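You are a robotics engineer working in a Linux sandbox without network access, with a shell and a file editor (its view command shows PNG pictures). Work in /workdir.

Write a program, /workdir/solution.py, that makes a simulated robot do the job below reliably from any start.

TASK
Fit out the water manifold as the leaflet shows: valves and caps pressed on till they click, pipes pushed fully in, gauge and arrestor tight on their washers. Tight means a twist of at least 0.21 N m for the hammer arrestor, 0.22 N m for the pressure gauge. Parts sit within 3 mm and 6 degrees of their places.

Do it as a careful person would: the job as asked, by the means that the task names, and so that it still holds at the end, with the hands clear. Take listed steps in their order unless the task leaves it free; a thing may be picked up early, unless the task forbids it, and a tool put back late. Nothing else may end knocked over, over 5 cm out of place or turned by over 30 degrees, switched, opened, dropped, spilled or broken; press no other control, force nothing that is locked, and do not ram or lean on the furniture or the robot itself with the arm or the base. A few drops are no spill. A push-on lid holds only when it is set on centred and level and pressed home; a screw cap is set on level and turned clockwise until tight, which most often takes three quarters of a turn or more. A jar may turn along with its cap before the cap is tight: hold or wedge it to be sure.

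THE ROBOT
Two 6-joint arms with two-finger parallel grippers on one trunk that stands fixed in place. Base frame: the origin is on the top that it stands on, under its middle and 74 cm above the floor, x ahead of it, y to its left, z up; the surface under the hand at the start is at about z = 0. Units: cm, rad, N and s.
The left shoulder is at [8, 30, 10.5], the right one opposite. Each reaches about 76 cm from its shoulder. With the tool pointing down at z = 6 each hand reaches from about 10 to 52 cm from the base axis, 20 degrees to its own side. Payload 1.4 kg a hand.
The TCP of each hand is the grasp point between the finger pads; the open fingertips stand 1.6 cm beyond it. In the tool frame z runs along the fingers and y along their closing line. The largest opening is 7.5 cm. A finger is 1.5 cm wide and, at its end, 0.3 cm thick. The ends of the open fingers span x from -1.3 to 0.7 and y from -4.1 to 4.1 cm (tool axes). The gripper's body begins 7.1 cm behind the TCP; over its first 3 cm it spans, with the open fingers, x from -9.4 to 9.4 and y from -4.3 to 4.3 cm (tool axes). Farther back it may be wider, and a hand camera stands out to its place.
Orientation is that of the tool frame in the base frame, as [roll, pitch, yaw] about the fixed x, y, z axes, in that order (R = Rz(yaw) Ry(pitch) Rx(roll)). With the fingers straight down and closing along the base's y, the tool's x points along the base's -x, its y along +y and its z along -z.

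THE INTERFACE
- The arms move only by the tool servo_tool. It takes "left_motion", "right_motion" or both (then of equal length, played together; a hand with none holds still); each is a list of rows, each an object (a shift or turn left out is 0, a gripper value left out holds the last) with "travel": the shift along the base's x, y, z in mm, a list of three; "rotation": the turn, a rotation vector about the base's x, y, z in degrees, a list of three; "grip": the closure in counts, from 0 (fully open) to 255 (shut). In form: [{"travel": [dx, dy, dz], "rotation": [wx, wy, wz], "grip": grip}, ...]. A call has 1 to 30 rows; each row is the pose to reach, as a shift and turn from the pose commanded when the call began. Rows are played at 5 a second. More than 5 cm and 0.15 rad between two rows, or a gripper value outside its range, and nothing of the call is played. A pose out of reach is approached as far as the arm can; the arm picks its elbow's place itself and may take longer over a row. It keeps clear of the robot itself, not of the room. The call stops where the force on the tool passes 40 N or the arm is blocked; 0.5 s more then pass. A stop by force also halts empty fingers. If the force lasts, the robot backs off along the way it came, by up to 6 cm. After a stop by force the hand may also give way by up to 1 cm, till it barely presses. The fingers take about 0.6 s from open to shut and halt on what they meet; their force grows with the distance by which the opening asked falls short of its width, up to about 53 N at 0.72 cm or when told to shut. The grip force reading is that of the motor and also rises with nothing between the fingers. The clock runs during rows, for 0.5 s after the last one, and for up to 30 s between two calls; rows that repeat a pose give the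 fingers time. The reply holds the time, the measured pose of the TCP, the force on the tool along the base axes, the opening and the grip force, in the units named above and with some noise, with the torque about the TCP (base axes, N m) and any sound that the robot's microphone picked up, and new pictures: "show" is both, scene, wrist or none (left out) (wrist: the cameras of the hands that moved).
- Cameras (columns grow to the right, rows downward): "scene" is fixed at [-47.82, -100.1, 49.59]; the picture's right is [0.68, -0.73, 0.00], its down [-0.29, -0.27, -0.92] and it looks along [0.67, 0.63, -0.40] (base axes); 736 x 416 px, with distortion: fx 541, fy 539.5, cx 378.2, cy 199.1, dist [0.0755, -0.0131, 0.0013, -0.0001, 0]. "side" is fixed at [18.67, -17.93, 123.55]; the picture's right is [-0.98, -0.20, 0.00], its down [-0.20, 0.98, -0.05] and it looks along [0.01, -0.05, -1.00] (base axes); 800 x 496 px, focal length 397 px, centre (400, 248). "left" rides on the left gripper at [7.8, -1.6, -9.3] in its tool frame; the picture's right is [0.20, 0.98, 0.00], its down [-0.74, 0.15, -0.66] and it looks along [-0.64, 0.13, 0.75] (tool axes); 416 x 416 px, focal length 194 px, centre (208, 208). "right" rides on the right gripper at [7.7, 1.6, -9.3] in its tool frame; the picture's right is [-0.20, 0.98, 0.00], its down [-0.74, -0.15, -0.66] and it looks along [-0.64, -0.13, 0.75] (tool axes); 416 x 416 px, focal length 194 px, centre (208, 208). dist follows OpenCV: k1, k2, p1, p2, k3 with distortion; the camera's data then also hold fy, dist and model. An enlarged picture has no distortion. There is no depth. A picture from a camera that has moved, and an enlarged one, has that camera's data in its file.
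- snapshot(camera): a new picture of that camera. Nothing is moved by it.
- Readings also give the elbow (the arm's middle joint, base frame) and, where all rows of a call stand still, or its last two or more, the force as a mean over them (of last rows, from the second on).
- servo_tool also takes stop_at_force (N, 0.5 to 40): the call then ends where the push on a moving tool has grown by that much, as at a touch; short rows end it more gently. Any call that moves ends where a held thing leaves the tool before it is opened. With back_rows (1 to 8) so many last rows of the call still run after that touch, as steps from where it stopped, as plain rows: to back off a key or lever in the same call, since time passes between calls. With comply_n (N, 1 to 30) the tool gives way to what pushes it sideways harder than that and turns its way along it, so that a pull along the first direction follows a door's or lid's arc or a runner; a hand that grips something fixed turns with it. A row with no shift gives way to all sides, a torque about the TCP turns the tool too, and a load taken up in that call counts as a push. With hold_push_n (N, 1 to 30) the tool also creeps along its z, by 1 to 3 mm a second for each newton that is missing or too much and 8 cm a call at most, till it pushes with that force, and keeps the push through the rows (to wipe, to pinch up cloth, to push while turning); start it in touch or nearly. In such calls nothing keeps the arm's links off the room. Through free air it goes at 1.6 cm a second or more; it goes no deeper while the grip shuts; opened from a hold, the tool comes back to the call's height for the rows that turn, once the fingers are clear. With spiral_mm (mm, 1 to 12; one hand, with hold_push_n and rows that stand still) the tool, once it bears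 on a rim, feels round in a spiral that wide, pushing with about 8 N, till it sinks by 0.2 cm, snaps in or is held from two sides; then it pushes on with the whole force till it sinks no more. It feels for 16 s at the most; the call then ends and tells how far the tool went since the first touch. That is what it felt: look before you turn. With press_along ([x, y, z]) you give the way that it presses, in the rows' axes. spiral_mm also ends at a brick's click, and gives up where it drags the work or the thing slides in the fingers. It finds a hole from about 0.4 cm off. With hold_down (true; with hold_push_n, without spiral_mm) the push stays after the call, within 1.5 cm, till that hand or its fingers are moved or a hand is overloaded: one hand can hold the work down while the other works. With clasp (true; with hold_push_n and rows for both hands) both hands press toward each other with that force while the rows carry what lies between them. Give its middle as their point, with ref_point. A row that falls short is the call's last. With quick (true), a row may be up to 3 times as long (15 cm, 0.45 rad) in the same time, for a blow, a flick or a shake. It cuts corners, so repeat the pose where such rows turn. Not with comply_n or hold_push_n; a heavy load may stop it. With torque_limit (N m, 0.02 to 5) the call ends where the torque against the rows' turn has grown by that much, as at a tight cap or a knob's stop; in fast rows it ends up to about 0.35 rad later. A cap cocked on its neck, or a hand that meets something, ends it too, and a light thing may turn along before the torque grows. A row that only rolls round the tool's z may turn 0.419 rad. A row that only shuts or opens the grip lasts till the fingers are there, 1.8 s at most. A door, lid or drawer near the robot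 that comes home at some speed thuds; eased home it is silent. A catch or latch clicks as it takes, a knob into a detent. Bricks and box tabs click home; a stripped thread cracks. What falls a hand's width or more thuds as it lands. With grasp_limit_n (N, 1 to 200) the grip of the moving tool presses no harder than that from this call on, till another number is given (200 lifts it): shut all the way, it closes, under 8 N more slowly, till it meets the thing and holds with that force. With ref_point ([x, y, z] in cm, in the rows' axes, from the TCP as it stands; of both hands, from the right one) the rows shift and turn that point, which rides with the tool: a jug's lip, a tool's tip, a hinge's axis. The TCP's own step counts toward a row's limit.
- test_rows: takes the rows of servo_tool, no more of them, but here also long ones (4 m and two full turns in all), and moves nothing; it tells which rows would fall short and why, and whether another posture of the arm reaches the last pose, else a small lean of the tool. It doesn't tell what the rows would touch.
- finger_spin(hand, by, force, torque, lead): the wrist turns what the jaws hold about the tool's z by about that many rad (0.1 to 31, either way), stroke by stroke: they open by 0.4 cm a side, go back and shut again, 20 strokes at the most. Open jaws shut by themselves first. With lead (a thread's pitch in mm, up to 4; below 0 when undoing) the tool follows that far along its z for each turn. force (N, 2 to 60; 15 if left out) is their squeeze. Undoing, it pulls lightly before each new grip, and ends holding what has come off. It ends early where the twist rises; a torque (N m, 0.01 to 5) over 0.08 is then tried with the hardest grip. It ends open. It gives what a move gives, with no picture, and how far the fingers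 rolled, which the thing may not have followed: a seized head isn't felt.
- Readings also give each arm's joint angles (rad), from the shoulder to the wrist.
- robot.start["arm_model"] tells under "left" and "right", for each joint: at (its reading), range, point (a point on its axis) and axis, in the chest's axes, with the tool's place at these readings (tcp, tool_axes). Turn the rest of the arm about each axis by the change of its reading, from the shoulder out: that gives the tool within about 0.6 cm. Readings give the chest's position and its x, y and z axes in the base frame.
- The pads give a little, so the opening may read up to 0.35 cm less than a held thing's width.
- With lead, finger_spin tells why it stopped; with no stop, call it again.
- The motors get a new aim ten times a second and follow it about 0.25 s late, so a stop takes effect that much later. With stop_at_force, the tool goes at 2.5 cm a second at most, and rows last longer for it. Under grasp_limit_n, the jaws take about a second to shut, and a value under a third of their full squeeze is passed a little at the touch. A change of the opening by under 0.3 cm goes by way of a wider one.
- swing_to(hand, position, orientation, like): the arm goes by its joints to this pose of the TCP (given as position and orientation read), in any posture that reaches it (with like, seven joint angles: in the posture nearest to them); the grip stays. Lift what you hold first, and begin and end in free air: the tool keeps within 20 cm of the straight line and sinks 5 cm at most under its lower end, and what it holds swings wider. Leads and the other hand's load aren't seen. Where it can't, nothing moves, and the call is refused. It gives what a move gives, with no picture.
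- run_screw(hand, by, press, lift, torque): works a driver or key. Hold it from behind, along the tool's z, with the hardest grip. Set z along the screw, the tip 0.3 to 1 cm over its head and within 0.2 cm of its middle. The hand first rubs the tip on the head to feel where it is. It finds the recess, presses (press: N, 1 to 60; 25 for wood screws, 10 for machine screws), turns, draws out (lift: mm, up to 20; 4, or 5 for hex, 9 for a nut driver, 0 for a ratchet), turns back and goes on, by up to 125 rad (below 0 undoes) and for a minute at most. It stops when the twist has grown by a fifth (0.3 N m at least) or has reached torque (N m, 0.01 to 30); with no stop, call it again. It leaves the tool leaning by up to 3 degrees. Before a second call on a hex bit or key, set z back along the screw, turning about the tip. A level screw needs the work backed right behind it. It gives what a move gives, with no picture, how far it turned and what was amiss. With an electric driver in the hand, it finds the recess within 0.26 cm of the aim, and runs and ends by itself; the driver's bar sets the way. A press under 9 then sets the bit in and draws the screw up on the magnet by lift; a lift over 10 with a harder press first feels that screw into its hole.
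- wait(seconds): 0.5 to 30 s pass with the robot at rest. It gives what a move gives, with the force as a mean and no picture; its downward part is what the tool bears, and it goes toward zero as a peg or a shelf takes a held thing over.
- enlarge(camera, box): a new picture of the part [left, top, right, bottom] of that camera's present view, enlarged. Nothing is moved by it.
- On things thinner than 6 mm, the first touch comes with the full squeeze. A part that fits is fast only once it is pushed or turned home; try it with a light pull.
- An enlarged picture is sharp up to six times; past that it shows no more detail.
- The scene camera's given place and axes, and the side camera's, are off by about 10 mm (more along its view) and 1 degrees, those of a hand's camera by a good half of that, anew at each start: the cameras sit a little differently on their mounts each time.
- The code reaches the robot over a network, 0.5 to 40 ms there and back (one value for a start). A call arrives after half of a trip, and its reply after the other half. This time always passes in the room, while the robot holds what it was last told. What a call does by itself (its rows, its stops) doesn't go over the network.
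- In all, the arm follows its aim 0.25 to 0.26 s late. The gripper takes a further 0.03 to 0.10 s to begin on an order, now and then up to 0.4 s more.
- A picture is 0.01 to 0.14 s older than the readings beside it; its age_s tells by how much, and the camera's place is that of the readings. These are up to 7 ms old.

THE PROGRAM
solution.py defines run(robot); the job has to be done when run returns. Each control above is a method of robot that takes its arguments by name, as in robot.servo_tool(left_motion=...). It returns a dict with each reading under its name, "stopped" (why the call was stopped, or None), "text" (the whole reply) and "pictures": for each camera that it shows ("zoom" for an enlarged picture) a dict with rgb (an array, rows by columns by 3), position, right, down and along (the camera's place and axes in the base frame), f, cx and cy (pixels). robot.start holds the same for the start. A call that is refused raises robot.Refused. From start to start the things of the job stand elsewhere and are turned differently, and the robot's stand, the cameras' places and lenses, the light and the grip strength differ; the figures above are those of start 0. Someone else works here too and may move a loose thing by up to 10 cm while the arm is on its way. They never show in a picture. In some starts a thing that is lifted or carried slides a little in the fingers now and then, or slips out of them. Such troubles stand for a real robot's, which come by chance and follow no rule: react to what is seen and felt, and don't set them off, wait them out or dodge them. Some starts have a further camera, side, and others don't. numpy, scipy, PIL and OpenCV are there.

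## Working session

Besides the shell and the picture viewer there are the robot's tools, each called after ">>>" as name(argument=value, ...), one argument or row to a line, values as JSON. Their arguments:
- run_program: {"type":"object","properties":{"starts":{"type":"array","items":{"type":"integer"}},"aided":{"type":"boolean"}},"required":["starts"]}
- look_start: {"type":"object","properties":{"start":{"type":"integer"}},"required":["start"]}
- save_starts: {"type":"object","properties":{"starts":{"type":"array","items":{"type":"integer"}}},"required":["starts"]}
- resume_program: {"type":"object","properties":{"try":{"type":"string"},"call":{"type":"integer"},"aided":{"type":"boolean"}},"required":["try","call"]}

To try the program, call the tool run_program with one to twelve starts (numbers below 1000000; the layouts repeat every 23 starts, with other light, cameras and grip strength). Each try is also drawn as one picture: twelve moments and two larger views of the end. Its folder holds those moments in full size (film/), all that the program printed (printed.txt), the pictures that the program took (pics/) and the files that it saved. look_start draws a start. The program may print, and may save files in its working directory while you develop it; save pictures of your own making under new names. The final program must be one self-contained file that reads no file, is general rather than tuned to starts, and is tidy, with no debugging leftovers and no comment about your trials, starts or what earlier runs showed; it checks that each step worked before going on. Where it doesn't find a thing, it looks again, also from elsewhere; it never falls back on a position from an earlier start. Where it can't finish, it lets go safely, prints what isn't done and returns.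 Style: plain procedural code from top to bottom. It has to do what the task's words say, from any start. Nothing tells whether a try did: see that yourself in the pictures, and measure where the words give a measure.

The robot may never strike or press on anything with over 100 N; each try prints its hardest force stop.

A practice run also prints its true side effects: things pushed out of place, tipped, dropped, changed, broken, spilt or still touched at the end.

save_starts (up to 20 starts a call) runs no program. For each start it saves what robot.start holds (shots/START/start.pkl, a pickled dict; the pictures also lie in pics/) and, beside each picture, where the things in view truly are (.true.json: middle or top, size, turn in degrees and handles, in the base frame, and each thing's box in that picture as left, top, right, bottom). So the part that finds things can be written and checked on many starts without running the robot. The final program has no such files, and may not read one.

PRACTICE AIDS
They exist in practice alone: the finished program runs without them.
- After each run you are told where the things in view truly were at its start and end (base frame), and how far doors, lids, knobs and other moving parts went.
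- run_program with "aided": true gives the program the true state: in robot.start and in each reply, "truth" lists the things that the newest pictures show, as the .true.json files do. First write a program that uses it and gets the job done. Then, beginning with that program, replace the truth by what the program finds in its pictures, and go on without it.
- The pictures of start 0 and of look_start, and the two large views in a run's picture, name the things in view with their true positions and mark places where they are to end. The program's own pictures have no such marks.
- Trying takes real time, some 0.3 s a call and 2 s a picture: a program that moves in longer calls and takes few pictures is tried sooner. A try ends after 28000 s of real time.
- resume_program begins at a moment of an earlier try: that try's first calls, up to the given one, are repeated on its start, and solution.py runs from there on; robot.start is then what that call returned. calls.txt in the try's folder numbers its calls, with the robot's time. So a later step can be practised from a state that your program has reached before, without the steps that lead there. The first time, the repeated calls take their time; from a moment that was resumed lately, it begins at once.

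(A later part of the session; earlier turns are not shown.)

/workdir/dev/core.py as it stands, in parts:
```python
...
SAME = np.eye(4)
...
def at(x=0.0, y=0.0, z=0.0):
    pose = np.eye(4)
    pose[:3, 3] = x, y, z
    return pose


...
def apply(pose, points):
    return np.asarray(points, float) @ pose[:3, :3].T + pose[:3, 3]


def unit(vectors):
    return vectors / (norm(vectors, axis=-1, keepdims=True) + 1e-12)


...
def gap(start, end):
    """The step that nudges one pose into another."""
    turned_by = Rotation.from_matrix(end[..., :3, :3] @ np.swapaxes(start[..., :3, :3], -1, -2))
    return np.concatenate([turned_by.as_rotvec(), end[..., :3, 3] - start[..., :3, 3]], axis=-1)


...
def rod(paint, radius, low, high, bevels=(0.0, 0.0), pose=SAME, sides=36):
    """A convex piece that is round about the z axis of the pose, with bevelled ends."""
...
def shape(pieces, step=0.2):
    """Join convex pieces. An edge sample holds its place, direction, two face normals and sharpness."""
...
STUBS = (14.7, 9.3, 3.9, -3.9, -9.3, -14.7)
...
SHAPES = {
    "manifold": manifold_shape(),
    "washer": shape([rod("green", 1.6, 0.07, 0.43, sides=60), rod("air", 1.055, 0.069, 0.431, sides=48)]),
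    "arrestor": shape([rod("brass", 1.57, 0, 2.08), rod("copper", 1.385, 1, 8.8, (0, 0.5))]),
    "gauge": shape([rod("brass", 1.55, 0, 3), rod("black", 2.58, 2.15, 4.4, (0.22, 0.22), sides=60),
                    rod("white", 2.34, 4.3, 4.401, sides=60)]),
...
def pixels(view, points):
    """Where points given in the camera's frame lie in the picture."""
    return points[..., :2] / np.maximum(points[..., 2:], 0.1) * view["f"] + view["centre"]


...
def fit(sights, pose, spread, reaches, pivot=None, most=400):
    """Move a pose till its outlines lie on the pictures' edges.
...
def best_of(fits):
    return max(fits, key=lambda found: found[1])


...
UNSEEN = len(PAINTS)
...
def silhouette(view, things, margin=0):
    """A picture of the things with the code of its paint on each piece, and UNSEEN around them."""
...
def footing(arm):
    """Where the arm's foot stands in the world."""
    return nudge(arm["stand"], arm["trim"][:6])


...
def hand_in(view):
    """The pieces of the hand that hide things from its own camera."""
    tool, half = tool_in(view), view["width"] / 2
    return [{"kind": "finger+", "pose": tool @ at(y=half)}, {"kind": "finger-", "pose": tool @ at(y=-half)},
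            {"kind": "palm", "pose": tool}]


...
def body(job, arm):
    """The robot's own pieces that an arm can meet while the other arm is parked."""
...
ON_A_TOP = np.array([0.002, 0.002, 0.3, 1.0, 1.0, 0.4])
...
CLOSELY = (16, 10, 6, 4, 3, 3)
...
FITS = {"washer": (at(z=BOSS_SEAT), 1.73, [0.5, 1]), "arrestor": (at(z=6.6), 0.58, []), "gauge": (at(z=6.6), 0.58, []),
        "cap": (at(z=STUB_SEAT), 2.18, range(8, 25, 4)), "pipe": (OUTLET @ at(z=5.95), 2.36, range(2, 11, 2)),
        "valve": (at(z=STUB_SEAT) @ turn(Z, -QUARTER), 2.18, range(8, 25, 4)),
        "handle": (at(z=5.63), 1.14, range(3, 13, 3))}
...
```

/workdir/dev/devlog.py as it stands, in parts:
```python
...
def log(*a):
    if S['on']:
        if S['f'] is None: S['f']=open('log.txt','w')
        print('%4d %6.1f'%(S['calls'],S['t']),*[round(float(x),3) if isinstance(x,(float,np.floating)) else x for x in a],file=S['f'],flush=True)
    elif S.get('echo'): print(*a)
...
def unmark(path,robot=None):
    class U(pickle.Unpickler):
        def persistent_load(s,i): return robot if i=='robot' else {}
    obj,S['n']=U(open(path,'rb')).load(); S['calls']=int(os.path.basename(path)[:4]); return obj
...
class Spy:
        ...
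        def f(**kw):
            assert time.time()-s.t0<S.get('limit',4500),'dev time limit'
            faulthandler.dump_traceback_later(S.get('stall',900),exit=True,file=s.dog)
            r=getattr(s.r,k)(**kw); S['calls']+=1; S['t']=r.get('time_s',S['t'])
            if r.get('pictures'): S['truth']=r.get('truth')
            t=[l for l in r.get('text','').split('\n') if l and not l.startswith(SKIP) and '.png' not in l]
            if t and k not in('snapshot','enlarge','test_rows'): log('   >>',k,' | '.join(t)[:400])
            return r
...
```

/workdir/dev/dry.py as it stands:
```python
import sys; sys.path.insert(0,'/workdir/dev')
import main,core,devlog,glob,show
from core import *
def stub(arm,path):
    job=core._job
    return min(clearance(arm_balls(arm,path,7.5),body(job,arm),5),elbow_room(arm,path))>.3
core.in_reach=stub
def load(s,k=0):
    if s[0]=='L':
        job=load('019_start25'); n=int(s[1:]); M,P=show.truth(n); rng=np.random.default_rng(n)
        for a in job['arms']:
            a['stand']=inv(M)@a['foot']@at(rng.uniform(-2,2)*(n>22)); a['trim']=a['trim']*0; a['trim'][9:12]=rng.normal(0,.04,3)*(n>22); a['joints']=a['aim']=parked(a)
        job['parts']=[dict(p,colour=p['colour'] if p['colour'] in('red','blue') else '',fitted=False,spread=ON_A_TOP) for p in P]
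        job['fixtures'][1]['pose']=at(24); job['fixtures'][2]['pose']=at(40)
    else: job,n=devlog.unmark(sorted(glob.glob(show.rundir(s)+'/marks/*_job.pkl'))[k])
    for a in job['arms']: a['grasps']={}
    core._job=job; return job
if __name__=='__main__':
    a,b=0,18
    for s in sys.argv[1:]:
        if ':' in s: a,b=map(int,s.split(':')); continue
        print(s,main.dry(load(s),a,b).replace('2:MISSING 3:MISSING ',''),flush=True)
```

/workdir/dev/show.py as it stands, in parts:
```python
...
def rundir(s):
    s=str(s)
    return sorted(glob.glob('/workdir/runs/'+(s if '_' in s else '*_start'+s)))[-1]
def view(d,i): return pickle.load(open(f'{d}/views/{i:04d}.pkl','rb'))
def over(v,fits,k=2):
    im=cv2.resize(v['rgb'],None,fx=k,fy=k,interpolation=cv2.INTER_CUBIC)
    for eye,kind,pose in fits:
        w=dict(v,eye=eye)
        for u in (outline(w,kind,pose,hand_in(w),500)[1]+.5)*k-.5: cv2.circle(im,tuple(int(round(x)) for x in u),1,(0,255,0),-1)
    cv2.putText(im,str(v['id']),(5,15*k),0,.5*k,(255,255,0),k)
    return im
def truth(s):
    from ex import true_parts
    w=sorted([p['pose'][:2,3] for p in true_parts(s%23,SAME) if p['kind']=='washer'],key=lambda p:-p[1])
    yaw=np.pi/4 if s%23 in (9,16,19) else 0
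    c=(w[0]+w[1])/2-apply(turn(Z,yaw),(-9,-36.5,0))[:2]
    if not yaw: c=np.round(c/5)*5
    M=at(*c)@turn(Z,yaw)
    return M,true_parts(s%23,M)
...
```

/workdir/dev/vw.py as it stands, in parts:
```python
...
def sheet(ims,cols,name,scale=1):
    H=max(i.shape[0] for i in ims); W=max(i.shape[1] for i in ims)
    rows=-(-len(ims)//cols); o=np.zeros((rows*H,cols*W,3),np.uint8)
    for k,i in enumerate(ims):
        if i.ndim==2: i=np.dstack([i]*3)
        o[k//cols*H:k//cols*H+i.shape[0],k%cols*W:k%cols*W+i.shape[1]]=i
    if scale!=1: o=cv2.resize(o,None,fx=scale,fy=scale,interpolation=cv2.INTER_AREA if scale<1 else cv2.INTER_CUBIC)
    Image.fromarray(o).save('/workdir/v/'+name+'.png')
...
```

```bash
cd /workdir; cat > /tmp/a.py <<'E'
import glob,re,pickle,numpy as np
np.set_printoptions(precision=2,suppress=True); R=[]
for d in sorted(glob.glob('/workdir/runs/0[12][59]_start*')):
    t=0; goal=None; L=open(d+'/log.txt').read().split('\n'); prev=2
    for i,l in enumerate(L):
        w=l.replace('[',' ').replace(']',' ').split()
        if len(w)<4 or not w[0].isdigit(): continue
        if w[2]=='travel': goal=np.array(w[4:10],float)
        if w[2]=='follow':
            if goal is not None: R.append((goal[2],prev,float(w[1])-t-.2*int(w[3]),abs(np.array(w[5:11],float)).max(),d[-11:],w[0],goal)); prev=goal[2]
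            goal=None
        t=float(w[1])
A=np.array([r[:4] for r in R])
for a,b in ((.3,.45),(.45,.55),(.55,.62),(.62,.7),(.7,.8),(.8,.9),(.9,1.1),(1.1,3)):
    m=(A[:,0]>=a)&(A[:,0]<b); print(a,b,m.sum(),np.percentile(A[m,2],[10,50,90]),np.percentile(A[m,3],[50,90,100]))
for r in R:
    if .62<=r[0]<.9 and r[3]>35: print(r[4:],r[1:4])
E
python /tmp/a.py | sed 's/np.float64//g' | cut -c1-190;  W=150 dev/lg 26 540 565 'guess|plan|calibrate' | head -20
```

```text
0.3 0.45 15 [1.4  3.7  5.98] [39.  67.6 84. ]
0.45 0.55 22 [1.22 2.4  4.93] [33.5 77.1 99. ]
0.55 0.62 15 [1.42 2.   3.36] [34.  72.4 89. ]
0.62 0.7 25 [1.18 2.6  4.92] [ 17.  41. 140.]
0.7 0.8 42 [1.21 1.8  4.7 ] [16.5 35.  81. ]
0.8 0.9 53 [1.   1.8  4.94] [ 11.   24.8 111. ]
0.9 1.1 151 [1.2 2.  4.6] [ 12.  27. 103.]
1.1 3 1579 [1.  1.5 2.8] [  9.  17. 282.]
('019_start23', '61', array([-1.18,  0.64,  0.72,  1.49, -0.13, -1.75])) ((0.85), 1.6000000000000056, (36.0))
('019_start26', '287', array([-0.63,  0.76,  0.71,  1.44, -0.05, -0.55])) ((1.4), 1.0, (81.0))
('019_start32', '228', array([-0.53,  1.07,  0.65,  0.98, -0.75, -0.83])) ((0.74), 0.7000000000000055, (87.0))
('019_start32', '278', array([-0.71,  0.89,  0.86,  1.28, -0.51,  1.78])) ((0.83), 0.9000000000000226, (60.0))
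('019_start32', '362', array([-0.71,  0.87,  0.88,  1.32, -0.51,  1.91])) ((0.48), 3.9000000000000226, (52.0))
('019_start32', '401', array([-0.23,  0.83,  0.89,  1.02,  0.15, -1.96])) ((0.61), 2.3999999999999657, (111.0))
('019_start32', '410', array([-0.52,  1.07,  0.65,  0.97, -0.75, -0.82])) ((0.89), 5.000000000000034, (140.0))
('019_start33', '435', array([-1.03,  0.89,  0.69,  1.02, -0.51, -0.69])) ((1.74), 3.999999999999977, (47.0))
('025_start32', '500', array([-0.53,  1.04,  0.71,  0.95, -0.76, -0.83])) ((0.87), 0.6999999999999886, (39.0))
 540 593.5 fix 144 400 0.63 [0.05 0.07 0.07 -0.01 -0.05 -0.05]
 540 593.5 SIGHT cap [-0.08 0.02 1.53] [-0.2 -0. 0.08] drift [-0. -0.06 -0.06] [0.6 0.4 2.7]
 541 595.2 push 8.0 [-0.02 0.04 0.18] [-0.29 0.4 0.08] [-1.7 -0.5 3.3]
 542 596.7 >> servo_tool heard: snap
 542 596.7 push 8.0 [-0.02 0.06 0.02] [-0.15 0.15 0.19] [3.8 2.1 12.7]
 544 598.1 check_hold cap 145 0.542 0.57 [0.06 -0.56 0. -0.02 -0. 0.] [-0.28 -0. 1.71] 2.46
 545 598.1 fix 146 400 0.64 [0.01 0.17 -0.06 -0.04 -0.03 -0.02]
 545 598.1 SIGHT cap [-0.04 0.03 0.09] [0.05 -0.19 0.25] drift [-0.04 -0.03 -0.02] [0.9 -1.2 -1.5]
 548 602.8 follow 6 miss [-2. -4. 7. -2. -0. 2.] way [-0. -1. -1. 1. 0. -0.] lag [5. 6. 11. 12. 10. 6.] [0.7 0. -2.1] 0.0
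 549 602.8 fix 147 400 0.65 [-0.01 0.31 -0.24 -0.05 -0.17 -0.01]
 549 602.8 IN PLACE cap 147 0.575 0.575 0.842 [-0.01 -0.05 -0. -0.02 0.02 0.01]
 549 602.8 STEP 5 cap -14.7
 549 602.8 MOVE cap right 2.52 2.089 True [19.55 -29.52 1.43] [-0.48 0.97 0.83 1.23 0.18 -1.77]
 549 602.8 travel right [-0.48 1. 0.61 1.42 0.18 -1.77] [0.65 9.72 1.34]
 550 608.0 follow 16 miss [0. 0. 7. -38. -3. -1.] way [-1. 1. -0. -1. 0. -1.] lag [5. 6. 12. 13. 10. 6.] [0.2 -0.3 0.4] -0.03
 554 609.3 found cap [26.54 -24.34 0.14] 150
 555 609.3 check_place cap 151 0.001 -1.0 [0. 0. -0. -1.87 5.14 -0.01] [17.68 -24.38 0.03]
 558 609.3 check_place cap 154 0.002 -1.0 [0. 0. 0. -1.83 5.32 0.] [17.72 -24.2 0.04]
 558 609.3 STEP 5 cap -14.7
 558 609.3 MOVE cap right 2.52 5.558 True [26.54 -24.34 1.53] [-0.46 0.81 1.12 0.61 0.03 0.07]
```

```bash
cd /workdir; cat > /tmp/b.py <<'E'
import sys; sys.path.insert(0,'/workdir/dev')
from show import *
from dry import load
for d in sorted(glob.glob('/workdir/runs/025_start*'))+['019_start%d'%s for s in (12,14,25,29,31,33)]:
    s=d.split('/')[-1]; job=load(s,-1 if s[-2:] not in('32','42') else 0); n=int(s[9:]); M=truth(n)[0]
    a=[a for a in job['arms'] if a['name']=='right'][0]; F=M@footing(a)
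    print(s,F[:3,3]-(6,-30,0),np.degrees(gap(SAME,F)[:3]),np.degrees(a['trim'][6:12]))
d=rundir('025_start32'); job=load('025_start32',0); ims=[]
for i in range(6,70):
    v=view(d,i); arm=job['arms'][0]; l=apply(inv(v['eye']),footing(arm)[:3,3]); u=pixels(v,l)
    if v['f']<250 and (u>30).all() and (u<380).all() and i>21 and v['arm']=='right' and len(ims)<3:
        im=v['rgb'].copy(); m=silhouette(v,[b for b in body(job,arm) if b['kind'] in('foot','mast')])!=UNSEEN; im[cv2.morphologyEx(np.uint8(m),cv2.MORPH_GRADIENT,np.ones((2,2)))>0]=(0,255,0); ims.append(im)
if ims: sheet(ims,len(ims),'a',1)
E
python /tmp/b.py
```

```text
025_start23 [ 0.05  0.18 -0.01] [-0.01 -1.04 -0.08] [-0.    0.52 -0.63 -0.63 -0.16 -2.95]
025_start26 [ 1.9   0.13 -0.36] [-0.17 -0.41 -0.25] [-0.   -0.42  0.19  4.03 -0.33 -0.96]
025_start28 [ 0.15  0.2  -0.07] [ 0.04 -1.14  0.18] [-0.    0.22 -0.15 -0.59  0.63 -1.59]
025_start32 [-1.86  0.03  0.7 ] [-0.57  0.17 -0.22] [-0.   -0.77  0.67 -5.93  0.06 -1.16]
025_start37 [-0.07  0.15 -0.03] [ 0.02 -1.15  0.11] [-0.    0.64 -0.99 -0.47  0.15 -2.15]
025_start38 [-0.28 -0.24 -0.08] [ 0.05 -0.69  0.01] [ 0.   -0.04 -0.6  -1.23 -0.06  3.06]
025_start39 [ 1.29 -0.33 -0.39] [-0.12 -0.73 -0.58] [-0.   -0.03 -0.05  2.44 -2.63  1.13]
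025_start41 [ 1.12 -0.03 -0.28] [ 0.22 -1.31 -0.46] [-0.    0.55 -0.21  1.76 -1.35  0.09]
025_start42 [-0.61  0.08  0.31] [-0.56 -0.86 -0.58] [-0.    0.    0.29 -2.76 -1.88 -5.12]
025_start43 [ 1.21  0.   -0.32] [-0.27 -1.02  0.06] [-0.    0.1  -0.36  2.45  0.24 -0.15]
025_start44 [ 1.44  0.25 -0.33] [ 0.34 -0.39  0.03] [-0.   -0.34 -0.27  3.2   0.06 -3.77]
025_start45 [-1.4   0.55  0.17] [ 0.5  -0.8   0.91] [ 0.   -0.   -0.21 -4.06  3.56  0.18]
019_start12 [-0.48 -0.18 -0.08] [-0.09 -0.46  0.09] [ 0.   -0.08 -1.07 -1.27  0.03  2.62]
019_start14 [-0.04  0.16  0.05] [-0.   -1.21  0.07] [-0.    0.6  -0.56 -0.65  0.13 -2.1 ]
019_start25 [0.11 0.24 0.1 ] [ 0.07 -0.53 -0.01] [-0.    0.05 -0.46 -0.05  0.2  -2.26]
019_start29 [-0.05 -0.14 -0.  ] [ 0.02 -0.62  0.04] [ 0.   -0.04 -0.41 -0.66  0.02  2.06]
019_start31 [-1.05 -0.1   0.21] [ 0.19 -0.24  0.54] [ 0.   -0.54 -0.02 -2.88  1.41  3.04]
019_start33 [1.   0.11 0.08] [-0.15 -1.23  0.11] [-0.    0.32  0.71  0.91 -0.14 -3.42]
```

```bash
cd /workdir; for s in 42 32 37; do n=$(dev/lg $s 0 9999 xxx | grep -n "ERROR" | head -1 | cut -d: -f1); echo == $s; W=150 dev/lg $s 0 9999 xxx | head -$n | grep -E "travel|follow|>>" | tail -5; done; W=150 dev/lg 37 393 470 'guess|plan|calibrate|fix|follow' | head -24; W=150 dev/lg 38 825 900 'guess|plan|calibrate|fix|follow' | head -30
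```

```text
== 42
 610 401.7 follow 9 miss [1. 2. 13. -1. -2. -6.] way [-1. -1. 1. -1. -1. 1.] lag [5. 5. 6. 8. 11. 7.] [-0.9 -2.5 0.2] 0.01
 624 401.7 travel left [-2.52 0.72 0.9 1.18 0.75 -0.96] [0. 0.14 0.]
 625 404.4 follow 4 miss [1. -2. 8. -6. -1. 4.] way [-0. -0. -0. 0. 0. 0.] lag [5. 6. 4. 8. 10. 8.] [-0.1 -0.4 -1.6] 0.06
 636 404.4 travel left [2.52 0.86 0.8 1.2 0.51 -1.7] None
 636 404.4 ERROR travel
== 32
== 37
 424 424.5 follow 6 miss [0. -7. 11. -4. 3. -2.] way [-0. 0. 1. -1. -0. -0.] lag [4. 5. 9. 10. 8. 6.] [3.3 -1.5 2.9] 0.01
 427 427.6 follow 5 miss [-0. 0. 7. -9. 2. -1.] way [-0. -0. -1. 1. -0. -0.] lag [4. 5. 9. 10. 8. 6.] [4.2 -0.7 -0.4] 0.01
 428 427.6 travel right [-0.74 0.12 1.6 1.15 -0.01 0.08] [2.16 5.36 0.65]
 429 430.8 >> servo_tool heard: thud | stopped in row 10 (right hand): the held thing left the tool; the commanded pose is now the measured one
 429 430.8 ERROR travel
 393 408.3 IN PLACE arrestor 138 0.373 0.373 0.834 [-0.29 -0.16 0. 0. -0.01 0.02]
 393 408.3 STEP 3 gauge -21.5
 409 408.3 MOVE gauge right 5.16 2.676 True [16.83 -2.83 2.2] [-0.14 0.71 1.2 1.22 -0. 0.69]
 414 408.3 travel left [1.2 -0.3 1.87 1.48 0. 0.] [0. 12.28 0.]
 418 416.0 travel right [-0.14 0.71 1.05 1.38 -0. 0.69] [0. 8.11 1.3]
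 422 421.1 check_place gauge 140 0.559 0.919 [0.01 0.01 -0. -0.07 -0.02 -0.15] [16.75 -2.86 -0.15]
 425 424.5 check_place gauge 141 0.571 0.924 [0.06 -0. -0. 0.01 0.01 -0.] [16.76 -2.85 -0.16]
 425 424.5 close_in [0.06 -0.19 -0.05] [3.3 -1.5 2.9]
 426 425.9 shut 5.11
 428 427.6 check_hold gauge 142 0.134 0.23 SLID [1.64 15.27 -0.04 1.6 -0.19 0.99] [1.55 -0.18 4.51] 5.07
 428 427.6 travel right [-0.74 0.12 1.6 1.15 -0.01 0.08] [2.16 5.36 0.65]
 429 430.8 >> servo_tool heard: thud | stopped in row 10 (right hand): the held thing left the tool; the commanded pose is now the measured one
 429 430.8 ERROR travel
 430 432.5 ASIDE
 434 436.9 check_place gauge 143 0.022 -1.0 [-0.01 0.08 0. 0.04 -0.1 0.09] [7.54 -16.12 15.94]
 434 436.9 travel right [-0.68 0.54 1.13 1.46 -0.2 0.18] [0. 2.53 0.]
 441 439.1 found gauge [16.2 -6.42 1.31] 149
 442 439.1 STEP 3 gauge -21.5
 442 439.1 travel right [-0.39 0.59 1.06 1.32 -0.27 0.21] [0. 2.83 0.]
 447 442.9 found gauge [16.19 -6.25 1.25] 154
 448 442.9 STEP 3 gauge -21.5
 448 442.9 travel right [-0.39 0.58 1.06 1.32 -0.27 0.22] [0. 0.09 0.]
 452 445.9 found gauge [16.17 -6.25 1.25] 158
 454 445.9 travel right [-0.44 0.5 1.23 1.41 -0.19 1.76] [0. 11.72 0.]
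 828 826.9 travel right [1. 0.05 1.26 1.48 0. 0.] [1.8 20.74 0.]
 832 834.8 travel right [0.25 0.05 1.26 1.48 0. 0.] [0. 5.36 0.]
 834 837.9 travel right [-0.5 0.05 1.26 1.48 0. 0.] [0. 5.38 0.]
 837 840.9 found valve [16.59 -35.86 -0.13] 253
 839 840.9 STEP 9 valve -9.3
 839 840.9 MOVE valve right 2.8 4.226 True [15.47 -35.44 3.39] [-0.75 0.82 1.05 0.8 -0.19 -0.4]
 839 840.9 travel right [-0.75 0.84 0.75 1.07 -0.19 -0.4] [0. 5.89 1.44]
 844 846.2 check_place valve 258 0.562 0.371 [-0.03 0. 0.21 -0.04 0.02 -0.02] [16.55 -35.84 -0.02]
 847 850.2 check_place valve 259 0.518 0.127 [-0.01 0.02 -0.3 0.02 -0.02 -0.02] [16.57 -35.86 -0.04]
 847 850.2 close_in [0.16 0.05 0.06] [1.9 -1. 2.]
 848 851.6 shut 2.72
 849 853.7 >> servo_tool stopped in row 6 (right hand): the held thing left the tool; the commanded pose is now the measured one
 853 858.6 check_place valve 260 0.086 -0.377 [-0.01 -0. -3.85 -3.75 1.72 0.15] [12.93 -34. 3.8]
 853 858.6 travel right [-0.54 0.71 0.89 1.26 0.12 -1.3] [0. 8.03 0.]
 859 862.1 travel right [-0.25 0.91 0.88 1.45 0.68 -1.95] [0. 8.63 0.65]
 870 866.4 travel right [-0.56 0.74 0.83 1.4 0.07 -1.85] [0.65 5.5 0.]
 876 871.4 travel right [1. 0.05 1.26 1.48 0. 0.] [0. 13.38 0.]
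 879 877.2 travel right [0.25 0.05 1.26 1.48 0. 0.] [0. 5.37 0.]
 881 880.3 travel right [-0.5 0.05 1.26 1.48 0. 0.] [0. 5.33 0.]
 886 883.2 travel right [-1.25 0.05 1.26 1.48 0. 0.] [0. 5.38 0.]
 898 886.6 found cap [-31.77 -73.8 1.44] 298awk: fatal: cannot open file `/workdir/runs/026_start32/log.txt' for reading: No such file or directory
awk: fatal: cannot open file `/workdir/runs/026_start32/log.txt' for reading: No such file or directory
```

```bash
cd /workdir; rm -rf runs/026_start32; python dev/show.py 37 141 142 149 158; cp v/a.png v/b.png;  python dev/show.py 38 259 260 261r 262r; python -c "
import cv2,numpy as np
cv2.imwrite('v/a.png',np.vstack([cv2.imread('v/b.png'),cv2.imread('v/a.png')]))"; W=150 dev/lg 38 853 876 xxx | grep -E "guess.*valve" | sort -k7 -n -r | head -5; grep -H -E "thud|left the tool|LOST|SLID" runs/0[12][59]_start*/log.txt | awk '{gsub("runs/|/log.txt:","",$1); $3=""; print}' | cut -c1-130 | head -40
```

```text
 870 866.4 guess 275 brass valve 0.236 0.705 1.0 551.6 [17.81 -35.1 1.8] [-0.99 -0.02 0.16] [0.07 -0.93]
 876 871.4 guess 280 brass valve 0.208 0.622 1.0 411.862 [13.98 -33.17 -0.32] [-0.18 -0.2 0.96] [0.54 0.8]
 870 866.4 guess 275 brass valve 0.208 0.712 1.0 564.369 [17.75 -35.04 1.97] [-0.99 -0.02 0.15] [0.08 -0.91]
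 876 871.4 guess 280 brass valve 0.207 0.537 1.0 437.587 [12.16 -33.55 0.44] [0.58 -0.29 0.76] [0.42 0.91]
 870 866.4 guess 275 brass valve 0.203 0.543 1.0 516.244 [12.54 -33.87 5.34] [0.89 -0.13 -0.43] [-0.1 0.87]
019_start12 147  check_hold washer 89 0.623 0.671 SLID [-0.12 0. -0. -0.02 -0.01 -0.23] [-0.1 -0. 1.21] 3.02
019_start12 148  >> servo_tool heard: thud | stopped in row 18 (right hand): the held thing left the tool; the commanded pose is n
019_start13 148  check_hold washer 88 0.586 0.701 SLID [-0.92 -0.09 -0. -0.04 -0.02 -0.15] [-0.26 -0.02 0.97] 3.0
019_start13 189  check_hold washer 105 0.097 0.592 SLID [-4.89 0.74 0.02 0.29 -0.02 -0.78] [ 0.63 -0.01 0.6 ] 3.0
019_start13 195  check_hold washer 108 0.668 0.724 SLID [-0.86 0.33 -0.02 0.02 0.01 -0.02] [ 0.66 -0. 0.57] 3.0
019_start13 356  check_hold cap 144 0.531 0.59 SLID [-0.72 -0.46 -0. -0.01 0.02 0. ] [0.06 0.01 2.27] 2.5
019_start13 411  check_hold cap 169 0.378 0.555 SLID [ 0.29 1.67 0.24 0.41 -0.02 -0.43] [-0.8 -0.02 1.46] 2.45
019_start13 617  check_hold pipe 253 0.632 0.677 SLID [ 0.04 -0.19 0.2 -0.17 -0.04 -0. ] [-2.28 -0.04 1.64] 1.45
019_start13 659  check_hold pipe 268 0.482 0.55 SLID [ 0.03 3.07 0.13 -0.02 -0.03 0.34] [-2.21 -0.04 1.48] 1.45
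019_start13 785  check_hold pipe 316 0.569 0.658 SLID [ 0.01 0.64 0.21 -0.08 -0.03 0.21] [-1.11 -0.03 1.29] 1.45
019_start13 816  check_hold pipe 326 0.634 0.758 SLID [ 0.1 1.5 -0.64 -0.11 -0. -0.16] [2.22 0.01 1.13] 1.48
019_start13 861  check_hold pipe 342 0.488 0.586 SLID [ 0.16 3.4 0.84 0.15 -0.05 0.17] [-2.33 -0.05 1.22] 1.48
019_start13 870  check_hold pipe 344 0.566 0.656 SLID [-0.14 -3.31 -0.75 -0.2 0.03 -0.1 ] [-2.53 -0.01 1.12] 1.48
019_start13 889  check_hold handle 352 0.402 0.461 SLID [-0.56 0.67 -0.08 -0.02 -0. 0.18] [-0.46 -0. 1.8 ] 1.55
019_start13 950  check_hold handle 375 0.371 0.428 SLID [-0.48 0.15 0.03 -0.02 0.01 0.02] [-0.28 -0. 1.57] 1.55
019_start14 170  check_hold washer 111 0.618 0.673 SLID [ 0.48 0.06 0. -0.04 -0.02 -0.26] [ 0.04 -0.02 1.15] 3.07
019_start14 210  check_hold washer 128 0.576 0.619 SLID [-0.17 0.72 -0. 0.03 -0. -0.03] [-0.07 -0.01 1.27] 3.07
019_start14 226  check_hold washer 134 0.476 0.528 SLID [ 0.38 0.47 -0. -0.01 0.01 0.03] [-0.08 -0.01 1.31] 3.07
019_start14 246  check_hold arrestor 144 0.618 0.673 SLID [ 0.22 0.29 -0.08 -0.02 0.01 -0.03] [1.14 0.03 3.7 ] 2.69
019_start14 256  check_hold arrestor 149 0.517 0.574 SLID [ 0.87 0.64 -0.32 0.08 -0.05 -0.04] [ 1.21 -0.02 3.67] 2.69
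019_start14 321  check_hold gauge 156 0.581 0.647 SLID [-0.68 0.45 0.01 -0.01 0. -0.16] [0.12 0.02 3.3 ] 5.09
019_start14 458  check_hold valve 207 0.49 0.542 SLID [ 0.52 -0.14 -0.81 0.13 -0.04 -0.21] [-0.66 -0.03 3.41] 2.72
019_start14 545  check_hold valve 247 0.369 0.439 SLID [ 0.12 -0.97 0.99 -0.01 -0.07 -0.14] [-1.89 -0.03 2.91] 2.75
019_start14 594  check_hold pipe 266 0.569 0.723 SLID [-0.16 -0.53 -0.86 -0.24 0. 0.24] [-2.36 0.02 1.4 ] 1.47
019_start14 615  check_hold pipe 273 0.486 0.565 SLID [ 0.2 3.23 1.06 0.11 -0.07 0.19] [-2.26 -0.08 1.54] 1.47
019_start14 659  check_hold pipe 289 0.572 0.635 SLID [ 0.03 -0.77 0.19 -0.16 -0.03 0.13] [-2.49 -0.02 1.25] 1.47
019_start14 673  check_hold pipe 293 0.562 0.662 SLID [ 0.14 4.45 0.8 0.06 -0.07 0.34] [-2.45 -0.09 1.6 ] 1.47
019_start14 691  check_hold pipe 300 0.62 0.676 SLID [-0. -0.53 -0.48 -0.13 0.01 0.14] [-1.13 0.02 0.82] 1.47
019_start14 693  check_hold pipe 301 0.567 0.608 SLID [-0.01 -0.07 0.46 -0.01 -0.05 0.01] [-1.14 -0.03 0.84] 1.47
019_start14 707  check_hold pipe 305 0.655 0.733 SLID [ 0. 0.39 -0.04 -0.07 -0.01 0.18] [-1.22 -0.05 1.03] 1.47
019_start14 728  check_hold pipe 313 0.65 0.712 SLID [-0.16 1.17 -0.88 -0.08 -0. 0.01] [-2.25 -0.01 1.7 ] 1.44
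019_start14 763  check_hold handle 326 0.433 0.489 SLID [-0.44 0.1 -0.62 -0.06 -0.02 -0.02] [ 0.22 -0.02 2.02] 1.54
019_start14 765  check_hold handle 327 0.394 0.438 SLID [-0.63 0.24 -0.13 0.05 0.03 -0.06] [0.27 0. 1.96] 1.54
019_start23 200  check_hold washer 117 0.549 0.611 SLID [ 1.41 -0.8 -0. -0.02 -0.04 -0.06] [ 0.19 -0.02 1.03] 3.07
019_start23 231  check_hold arrestor 129 0.482 0.53 SLID [ 0.06 -0.17 -0.01 0.02 -0.02 -0.02] [ 0.57 -0.01 3.52] 2.69
019_start23 416  check_hold cap 188 0.428 0.518 SLID [-0.47 -0.1 -0. 0.03 0.02 -0.05] [-0.05 0.01 2.11] 2.46
019_start23 440  check_hold valve 198 0.496 0.551 SLID [ 0.16 -0.08 0.2 0.04 -0.02 -0.19] [-0.71 -0.02 3.78] 2.7
019_start23 550  check_hold valve 247 0.692 0.717 SLID [-0.49 0.16 0.04 0.09 0.04 0.04] [3.02 0.04 6.59] 0.61
019_start23 603  check_hold pipe 269 0.558 0.687 SLID [-0.07 -0.09 -0.45 -0.16 -0.03 0.15] [-2.49 -0.01 1.26] 1.46
019_start24 185  check_hold washer 119 0.545 0.586 SLID [ 0.01 0.49 0. 0. -0. 0.01] [-0.01 -0.01 1.35] 2.99
```

View /workdir/v/a.png

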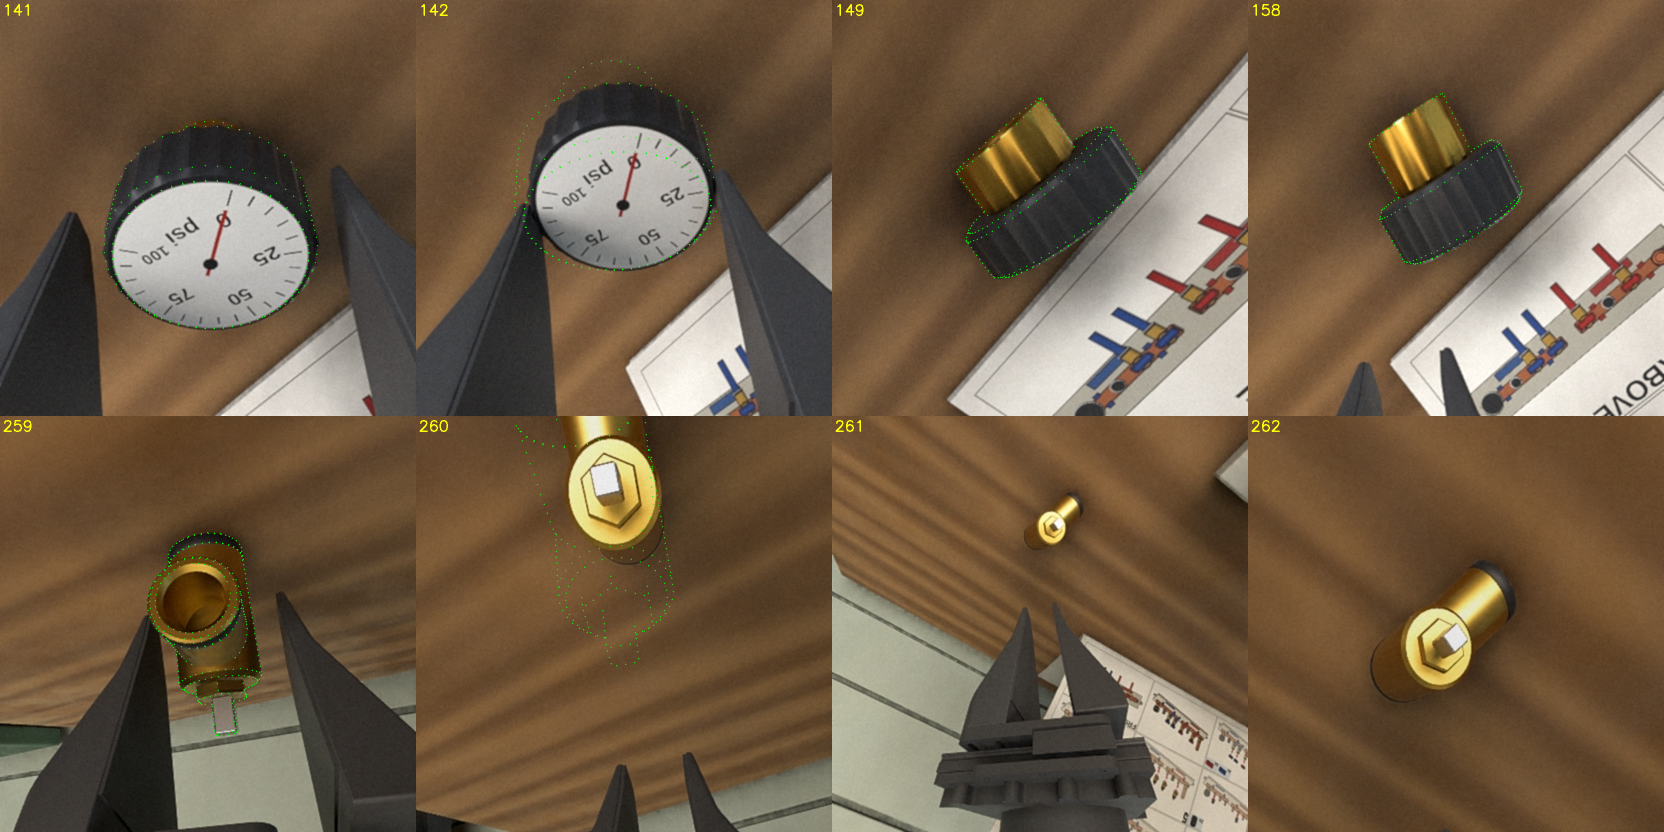

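```bash
cd /workdir; grep -H -E "thud|left the tool|LOST" runs/0[12][59]_start*/log.txt | awk '{gsub("runs/|/log.txt:","",$1); print $1,$2}' | tr '\n' ';'; echo; for a in "39 962 1060" "43 931 1040"; do W=110 dev/lg $a | grep -E "MOVE|SIGHT|ASIDE|>>" | cut -d' ' -f2,4- | sed 's/drift//' | head -14; done; dev/lg 26 | grep -E "CLEAR"; python dev/why.py 025_start26 22.9 -23.3 | cut -c1-150 | head -5
```

```text
019_start12 148;025_start281232 1052.2;025_start37 429;025_start38 849;025_start45 548;
962 MOVE pipe right 1.6 11.846 True [2.41 27.5 0.87] [1.01 0.86 1.04 1.37 0.01 0.09]
981 SIGHT pipe [-1.45 -0.62 3.02] [0.29 0.97 0.48]  [-0.04 -0.03 -0.03] [0.5 1.1 1.4]
986 SIGHT pipe [0.35 -0.04 1.62] [0.26 0.46 0.6]  [0.13 -0.02 0.05] [-4. 0.4 -1.6]
991 SIGHT pipe [-0.15 0.21 2.34] [0.3 0.11 -0.42]  [0.19 0.01 0.03] [-8.1 -2.2 -1.1]
996 SIGHT pipe [-0.08 -0.06 2.34] [0.42 0.38 -0.19]  [0.18 -0. 0.03] [-5.7 -4.3 0.8]
1168.4 pipe [-0.06 0.18 2.33] [0.36 0.26 -0.47]  [0.18 0.01 0.05] [-6.9 -2.8 -1.5]
1174.0 pipe [0.08 -0.17 2.34] [0.54 0.54 -0.22]  [0.18 0.01 0.06] [-7.7 -2.7 -1.5]
1179.6 pipe [0.08 0.07 2.32] [0.53 0.22 -0.42]  [0.19 0.01 0.04] [-7.4 -4.1 -1.]
1185.0 pipe [0.32 -0.05 1.85] [0.44 0.42 -0.18]  [0.13 0.01 0.02] [-6.3 -0.2 -2.2]
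1190.6 pipe [-0.04 0.19 2.34] [0.83 0.64 -0.44]  [0.2 -0. 0.04] [-8.6 -2.1 -0.8]
1196.2 pipe [-0.06 -0.19 2.35] [0.42 0.59 -0.08]  [0.19 -0. 0.02] [-6.8 -3.1 -0.8]
1201.8 pipe [-0.22 0.12 2.34] [0.48 0.43 -0.37]  [0.17 0.01 0.] [-7.4 -3. -1.2]
1207.4 pipe [0.33 -0.04 1.25] [0.53 -0.21 0.15]  [0.1 -0.02 0.06] [-4.4 0.1 -2.8]
1213.1 pipe [0.22 0.39 2.35] [0.64 0.32 -0.37]  [0.18 -0.02 0.04] [-6.6 -2.8 -1.4]
940 MOVE pipe left 1.6 2.827 True [-5.49 35.58 1.86] [0.23 0.18 2.06 1.06 0. 0.18]
956 SIGHT pipe [-1.55 0.07 3.04] [0.09 1.11 0.07]  [0.05 0.04 0.07] [-1.7 0.4 0.8]
961 SIGHT pipe [0.56 0.09 1.72] [0.14 1.83 -0.48]  [0.11 0.06 0.15] [-1.9 1.1 0.2]
966 SIGHT pipe [-0.16 0.16 2.38] [0.03 0.61 -0.37]  [0.13 0.09 0.12] [-6.3 0.2 -0.6]
971 SIGHT pipe [0.02 -0.1 2.38] [0.24 0.65 -0.17]  [0.16 0.09 0.1] [-6.4 1.1 0.]
976 SIGHT pipe [-0.01 -0.06 2.38] [0.02 0.58 -0.24]  [0.16 0.08 0.1] [-6. 2. -0.5]
981 SIGHT pipe [0.18 0.02 2.36] [0.15 0.4 -0.34]  [0.15 0.09 0.12] [-5.8 1.4 0.2]
986 SIGHT pipe [-0.06 0.33 2.39] [-0.13 0.6 -0.5]  [0.17 0.1 0.11] [-6.4 1.3 -0.7]
991 SIGHT pipe [0.1 -0.22 2.39] [0.03 0.8 -0.35]  [0.15 0.1 0.13] [-5.1 1. 1.3]
996 SIGHT pipe [-0.23 -0.08 2.38] [0.14 0.59 -0.23]  [0.15 0.11 0.11] [-6.5 0.6 -0.6]
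998.2 pipe [0.27 0.26 2.36] [0.37 0.54 -0.4]  [0.15 0.09 0.13] [-5.2 0.8 -0.1]
1003.5 pipe [0.33 -0.26 2.38] [0.13 0.95 -0.2]  [0.15 0.08 0.14] [-6.2 1.3 -0.9]
1009.1 pipe [-0.27 0.02 2.39] [0.15 0.72 -0.43]  [0.15 0.09 0.11] [-5.7 -1. -0.1]
1011.0
 995 834.9 CLEAR handle [-13.81 9.74 0.9] 23.59 7.443
handle [ 22.91 -23.36   0.05] [array([  7.84, -29.9 ,  -0.33]), array([ 7.11, 29.44, -0.34])]
right 1.6 0.8 [(-0.21, 'manifold'), (0.3, 'floor'), (0.82, 'foot')] [ 0.4  -0.15  2.38  0.85 -0.    0.01]
right 1.6 0.9 [(-0.59, 'manifold'), (0.2, 'foot'), (0.3, 'floor')] [ 0.4  -0.3   2.47  0.73 -0.    0.01]
right 1.6 0.9 [(-0.72, 'manifold'), (0.4, 'floor'), (2.0, 'elbow')] [ 0.4  -0.11  2.33  0.84 -0.    0.01]
right 4.0 0.8 [(-0.77, 'manifold'), (0.2, 'floor'), (2.0, 'elbow')] [ 0.33 -0.36  2.51  0.91  0.18  1.5 ]
```

```bash
cd /workdir; W=130 dev/lg 43 945 975 | grep -E "check_hold|check_place|touch"; W=130 dev/lg 39 970 992 | grep -E "check_hold|touch"; cat > /tmp/b.py <<'E'
import sys; sys.path.insert(0,'/workdir/dev')
from show import *
import re
d=rundir('025_start43'); ids=[int(l.split()[4]) for l in open(d+'/log.txt') if 'check_hold' in l and 950<int(l.split()[0])<967]
sheet([over(view(d,i),[devlog.unmark(f) for f in glob.glob(f'{d}/marks/*_fit{i:04d}.pkl')])[:, 200:640] for i in ids[-3:]],3,'a',1)
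E
python /tmp/b.py
```

```text
 947 934.6 check_place pipe 246 0.536 0.933 [0. 0. -0.15 0.04 -0.06 -0.02] [-5.48 35.38 1.91]
 949 937.5 touch [-0.03 -0.08 0.2] [0.8 -0.3 8.1]
 952 940.6 check_hold pipe 247 0.481 0.565 [-0.14 -1.36 0.76 -0.11 0.03 0.09] [1.99 0.02 1.62] 1.44
 955 950.0 check_hold pipe 248 0.712 0.763 [-0.01 -0.89 0.08 -0.02 0.01 0.06] [1.97 0.03 1.68] 1.44
 960 955.2 check_hold pipe 250 0.653 0.871 SLID [-0.03 -1.81 0.22 -0.08 0.03 0.17] [1.89 0.07 1.84] 1.44
 965 960.5 check_hold pipe 252 0.867 0.874 [0.01 0.05 -0.06 -0. -0. 0.] [1.88 0.07 1.84] 1.44
 970 965.9 check_hold pipe 254 0.866 0.878 [0.01 0.03 -0.04 0. -0. -0.] [1.89 0.06 1.84] 1.44
 975 971.2 check_hold pipe 256 0.867 0.879 [-0.01 0. 0.02 -0. 0. 0.] [1.88 0.06 1.84] 1.44
 974 1132.5 touch [0.13 0.06 -0.2] [4.1 5.5 4.9]
 977 1135.6 check_hold pipe 355 0.603 0.618 [0.03 -1.2 -0.15 -0.04 -0.02 0.04] [3.58 -0.01 1.41] 1.45
 980 1145.9 check_hold pipe 356 0.631 0.655 [0.04 -0.72 -0.23 -0.02 -0.01 0.09] [3.56 -0.02 1.5] 1.45
 985 1151.5 check_hold pipe 358 0.685 0.814 [0.02 -0.8 -0.12 -0.06 -0.01 0.08] [3.5 -0.03 1.58] 1.45
 990 1157.1 check_hold pipe 360 0.702 0.83 [0.01 0.23 -0.02 0.01 -0. -0.02] [3.51 -0.03 1.56] 1.45
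```

View /workdir/v/a.png

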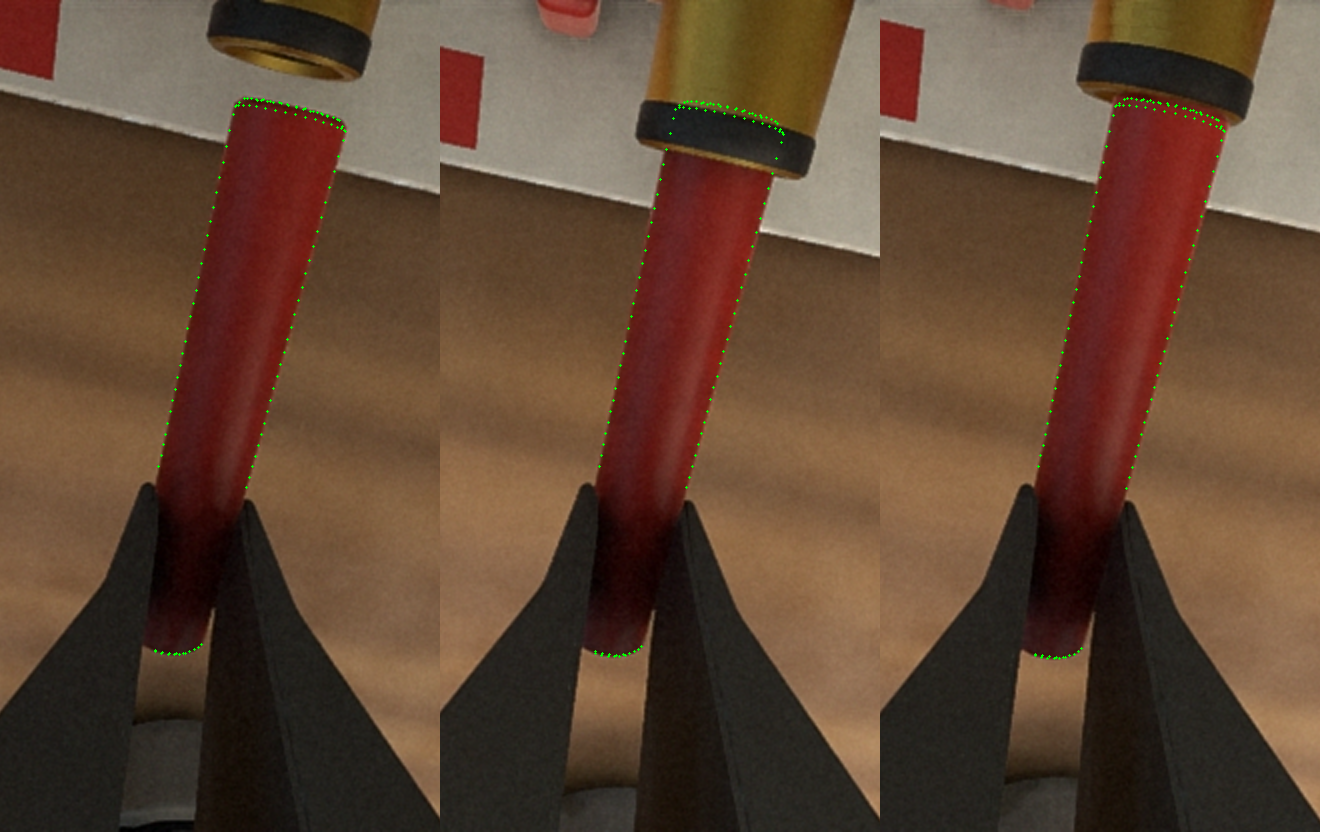

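```bash
cd /workdir; cat > /tmp/b.py <<'E'
import sys; sys.path.insert(0,'/workdir/dev')
from show import *
import core
C=[];W=[]
for d in sorted(glob.glob('/workdir/runs/0[12][59]_start*')):
    for l in open(d+'/log.txt'):
        w=l.split()
        if 'IN PLACE pipe' in l:
            i=int(w[5]); f=glob.glob(f'{d}/marks/*_fit{i:04d}.pkl')
            if f: eye,k,pose=devlog.unmark(f[0]); C.append((dict(view(d,i),eye=eye),pose,d[-2:]))
print(len(C))
for r,b in ((.8,.1),(.785,.1),(.77,.1),(.755,.1)):
    SHAPES['pipe']=shape([rod("colour", r, -4.5, 4.5, (b, b)), rod("hole", 0.6, -4.501, 4.501)]); R=[]
    for v,pose,s in C:
        valve={'kind':'valve','pose':at(y=min(STUBS,key=lambda y:abs(y-pose[1,3])))@FITS['valve'][0]}
        S=[(v,'pipe',SAME,hand_in(v)+[valve])]; ray=unit(pose[:3,3]-v['eye'][:3,3])
        p,sc,_=best_of(fit(S,at(*k*ray)@pose,ON_A_TOP,CLOSELY) for k in(-.4,0,.4,.8)); R.append((sc,(p[:3,3]-pose[:3,3])@ray/norm(pose[:3,3]-v['eye'][:3,3])*100,p[2,3]))
    R=np.array(R); print(r,b,np.percentile(R,[20,50,80],axis=0).T.round(2).tolist())
    if r==.8: print([(c[2],round(float(x),1)) for c,x in zip(C,R[:,1])])
E
python /tmp/b.py
```

```text
49
0.8 0.1 [[0.55, 0.59, 0.65], [3.83, 4.72, 5.35], [8.18, 8.28, 8.42]]
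[('13', 4.2), ('13', 5.3), ('13', 3.8), ('13', 3.5), ('14', 4.8), ('14', 5.4), ('14', 4.7), ('14', 4.6), ('23', 3.2), ('24', 4.4), ('24', 4.1), ('24', 3.9), ('24', 3.9), ('25', 6.2), ('25', 5.0), ('25', 4.8), ('25', 4.9), ('29', 4.6), ('31', 5.0), ('31', 4.5), ('31', 4.2), ('31', 4.3), ('33', 4.5), ('33', 5.0), ('33', 6.3), ('33', 3.6), ('23', 5.0), ('26', 4.8), ('26', 5.2), ('26', 3.8), ('26', 1.9), ('26', 2.1), ('26', 1.9), ('28', 5.4), ('28', 6.4), ('28', 6.3), ('28', 6.5), ('39', 6.0), ('39', 4.9), ('39', 4.8), ('39', 3.8), ('43', 5.8), ('43', 4.5), ('43', 3.9), ('43', 6.6), ('44', 4.8), ('44', 5.3), ('44', 4.1), ('44', 3.6)]
0.785 0.1 [[0.54, 0.58, 0.65], [2.85, 3.35, 4.33], [8.33, 8.46, 8.61]]
0.77 0.1 [[0.52, 0.56, 0.63], [1.09, 2.44, 3.26], [8.51, 8.65, 8.86]]
0.755 0.1 [[0.5, 0.54, 0.61], [-0.22, 0.73, 1.97], [8.73, 8.89, 9.02]]
```

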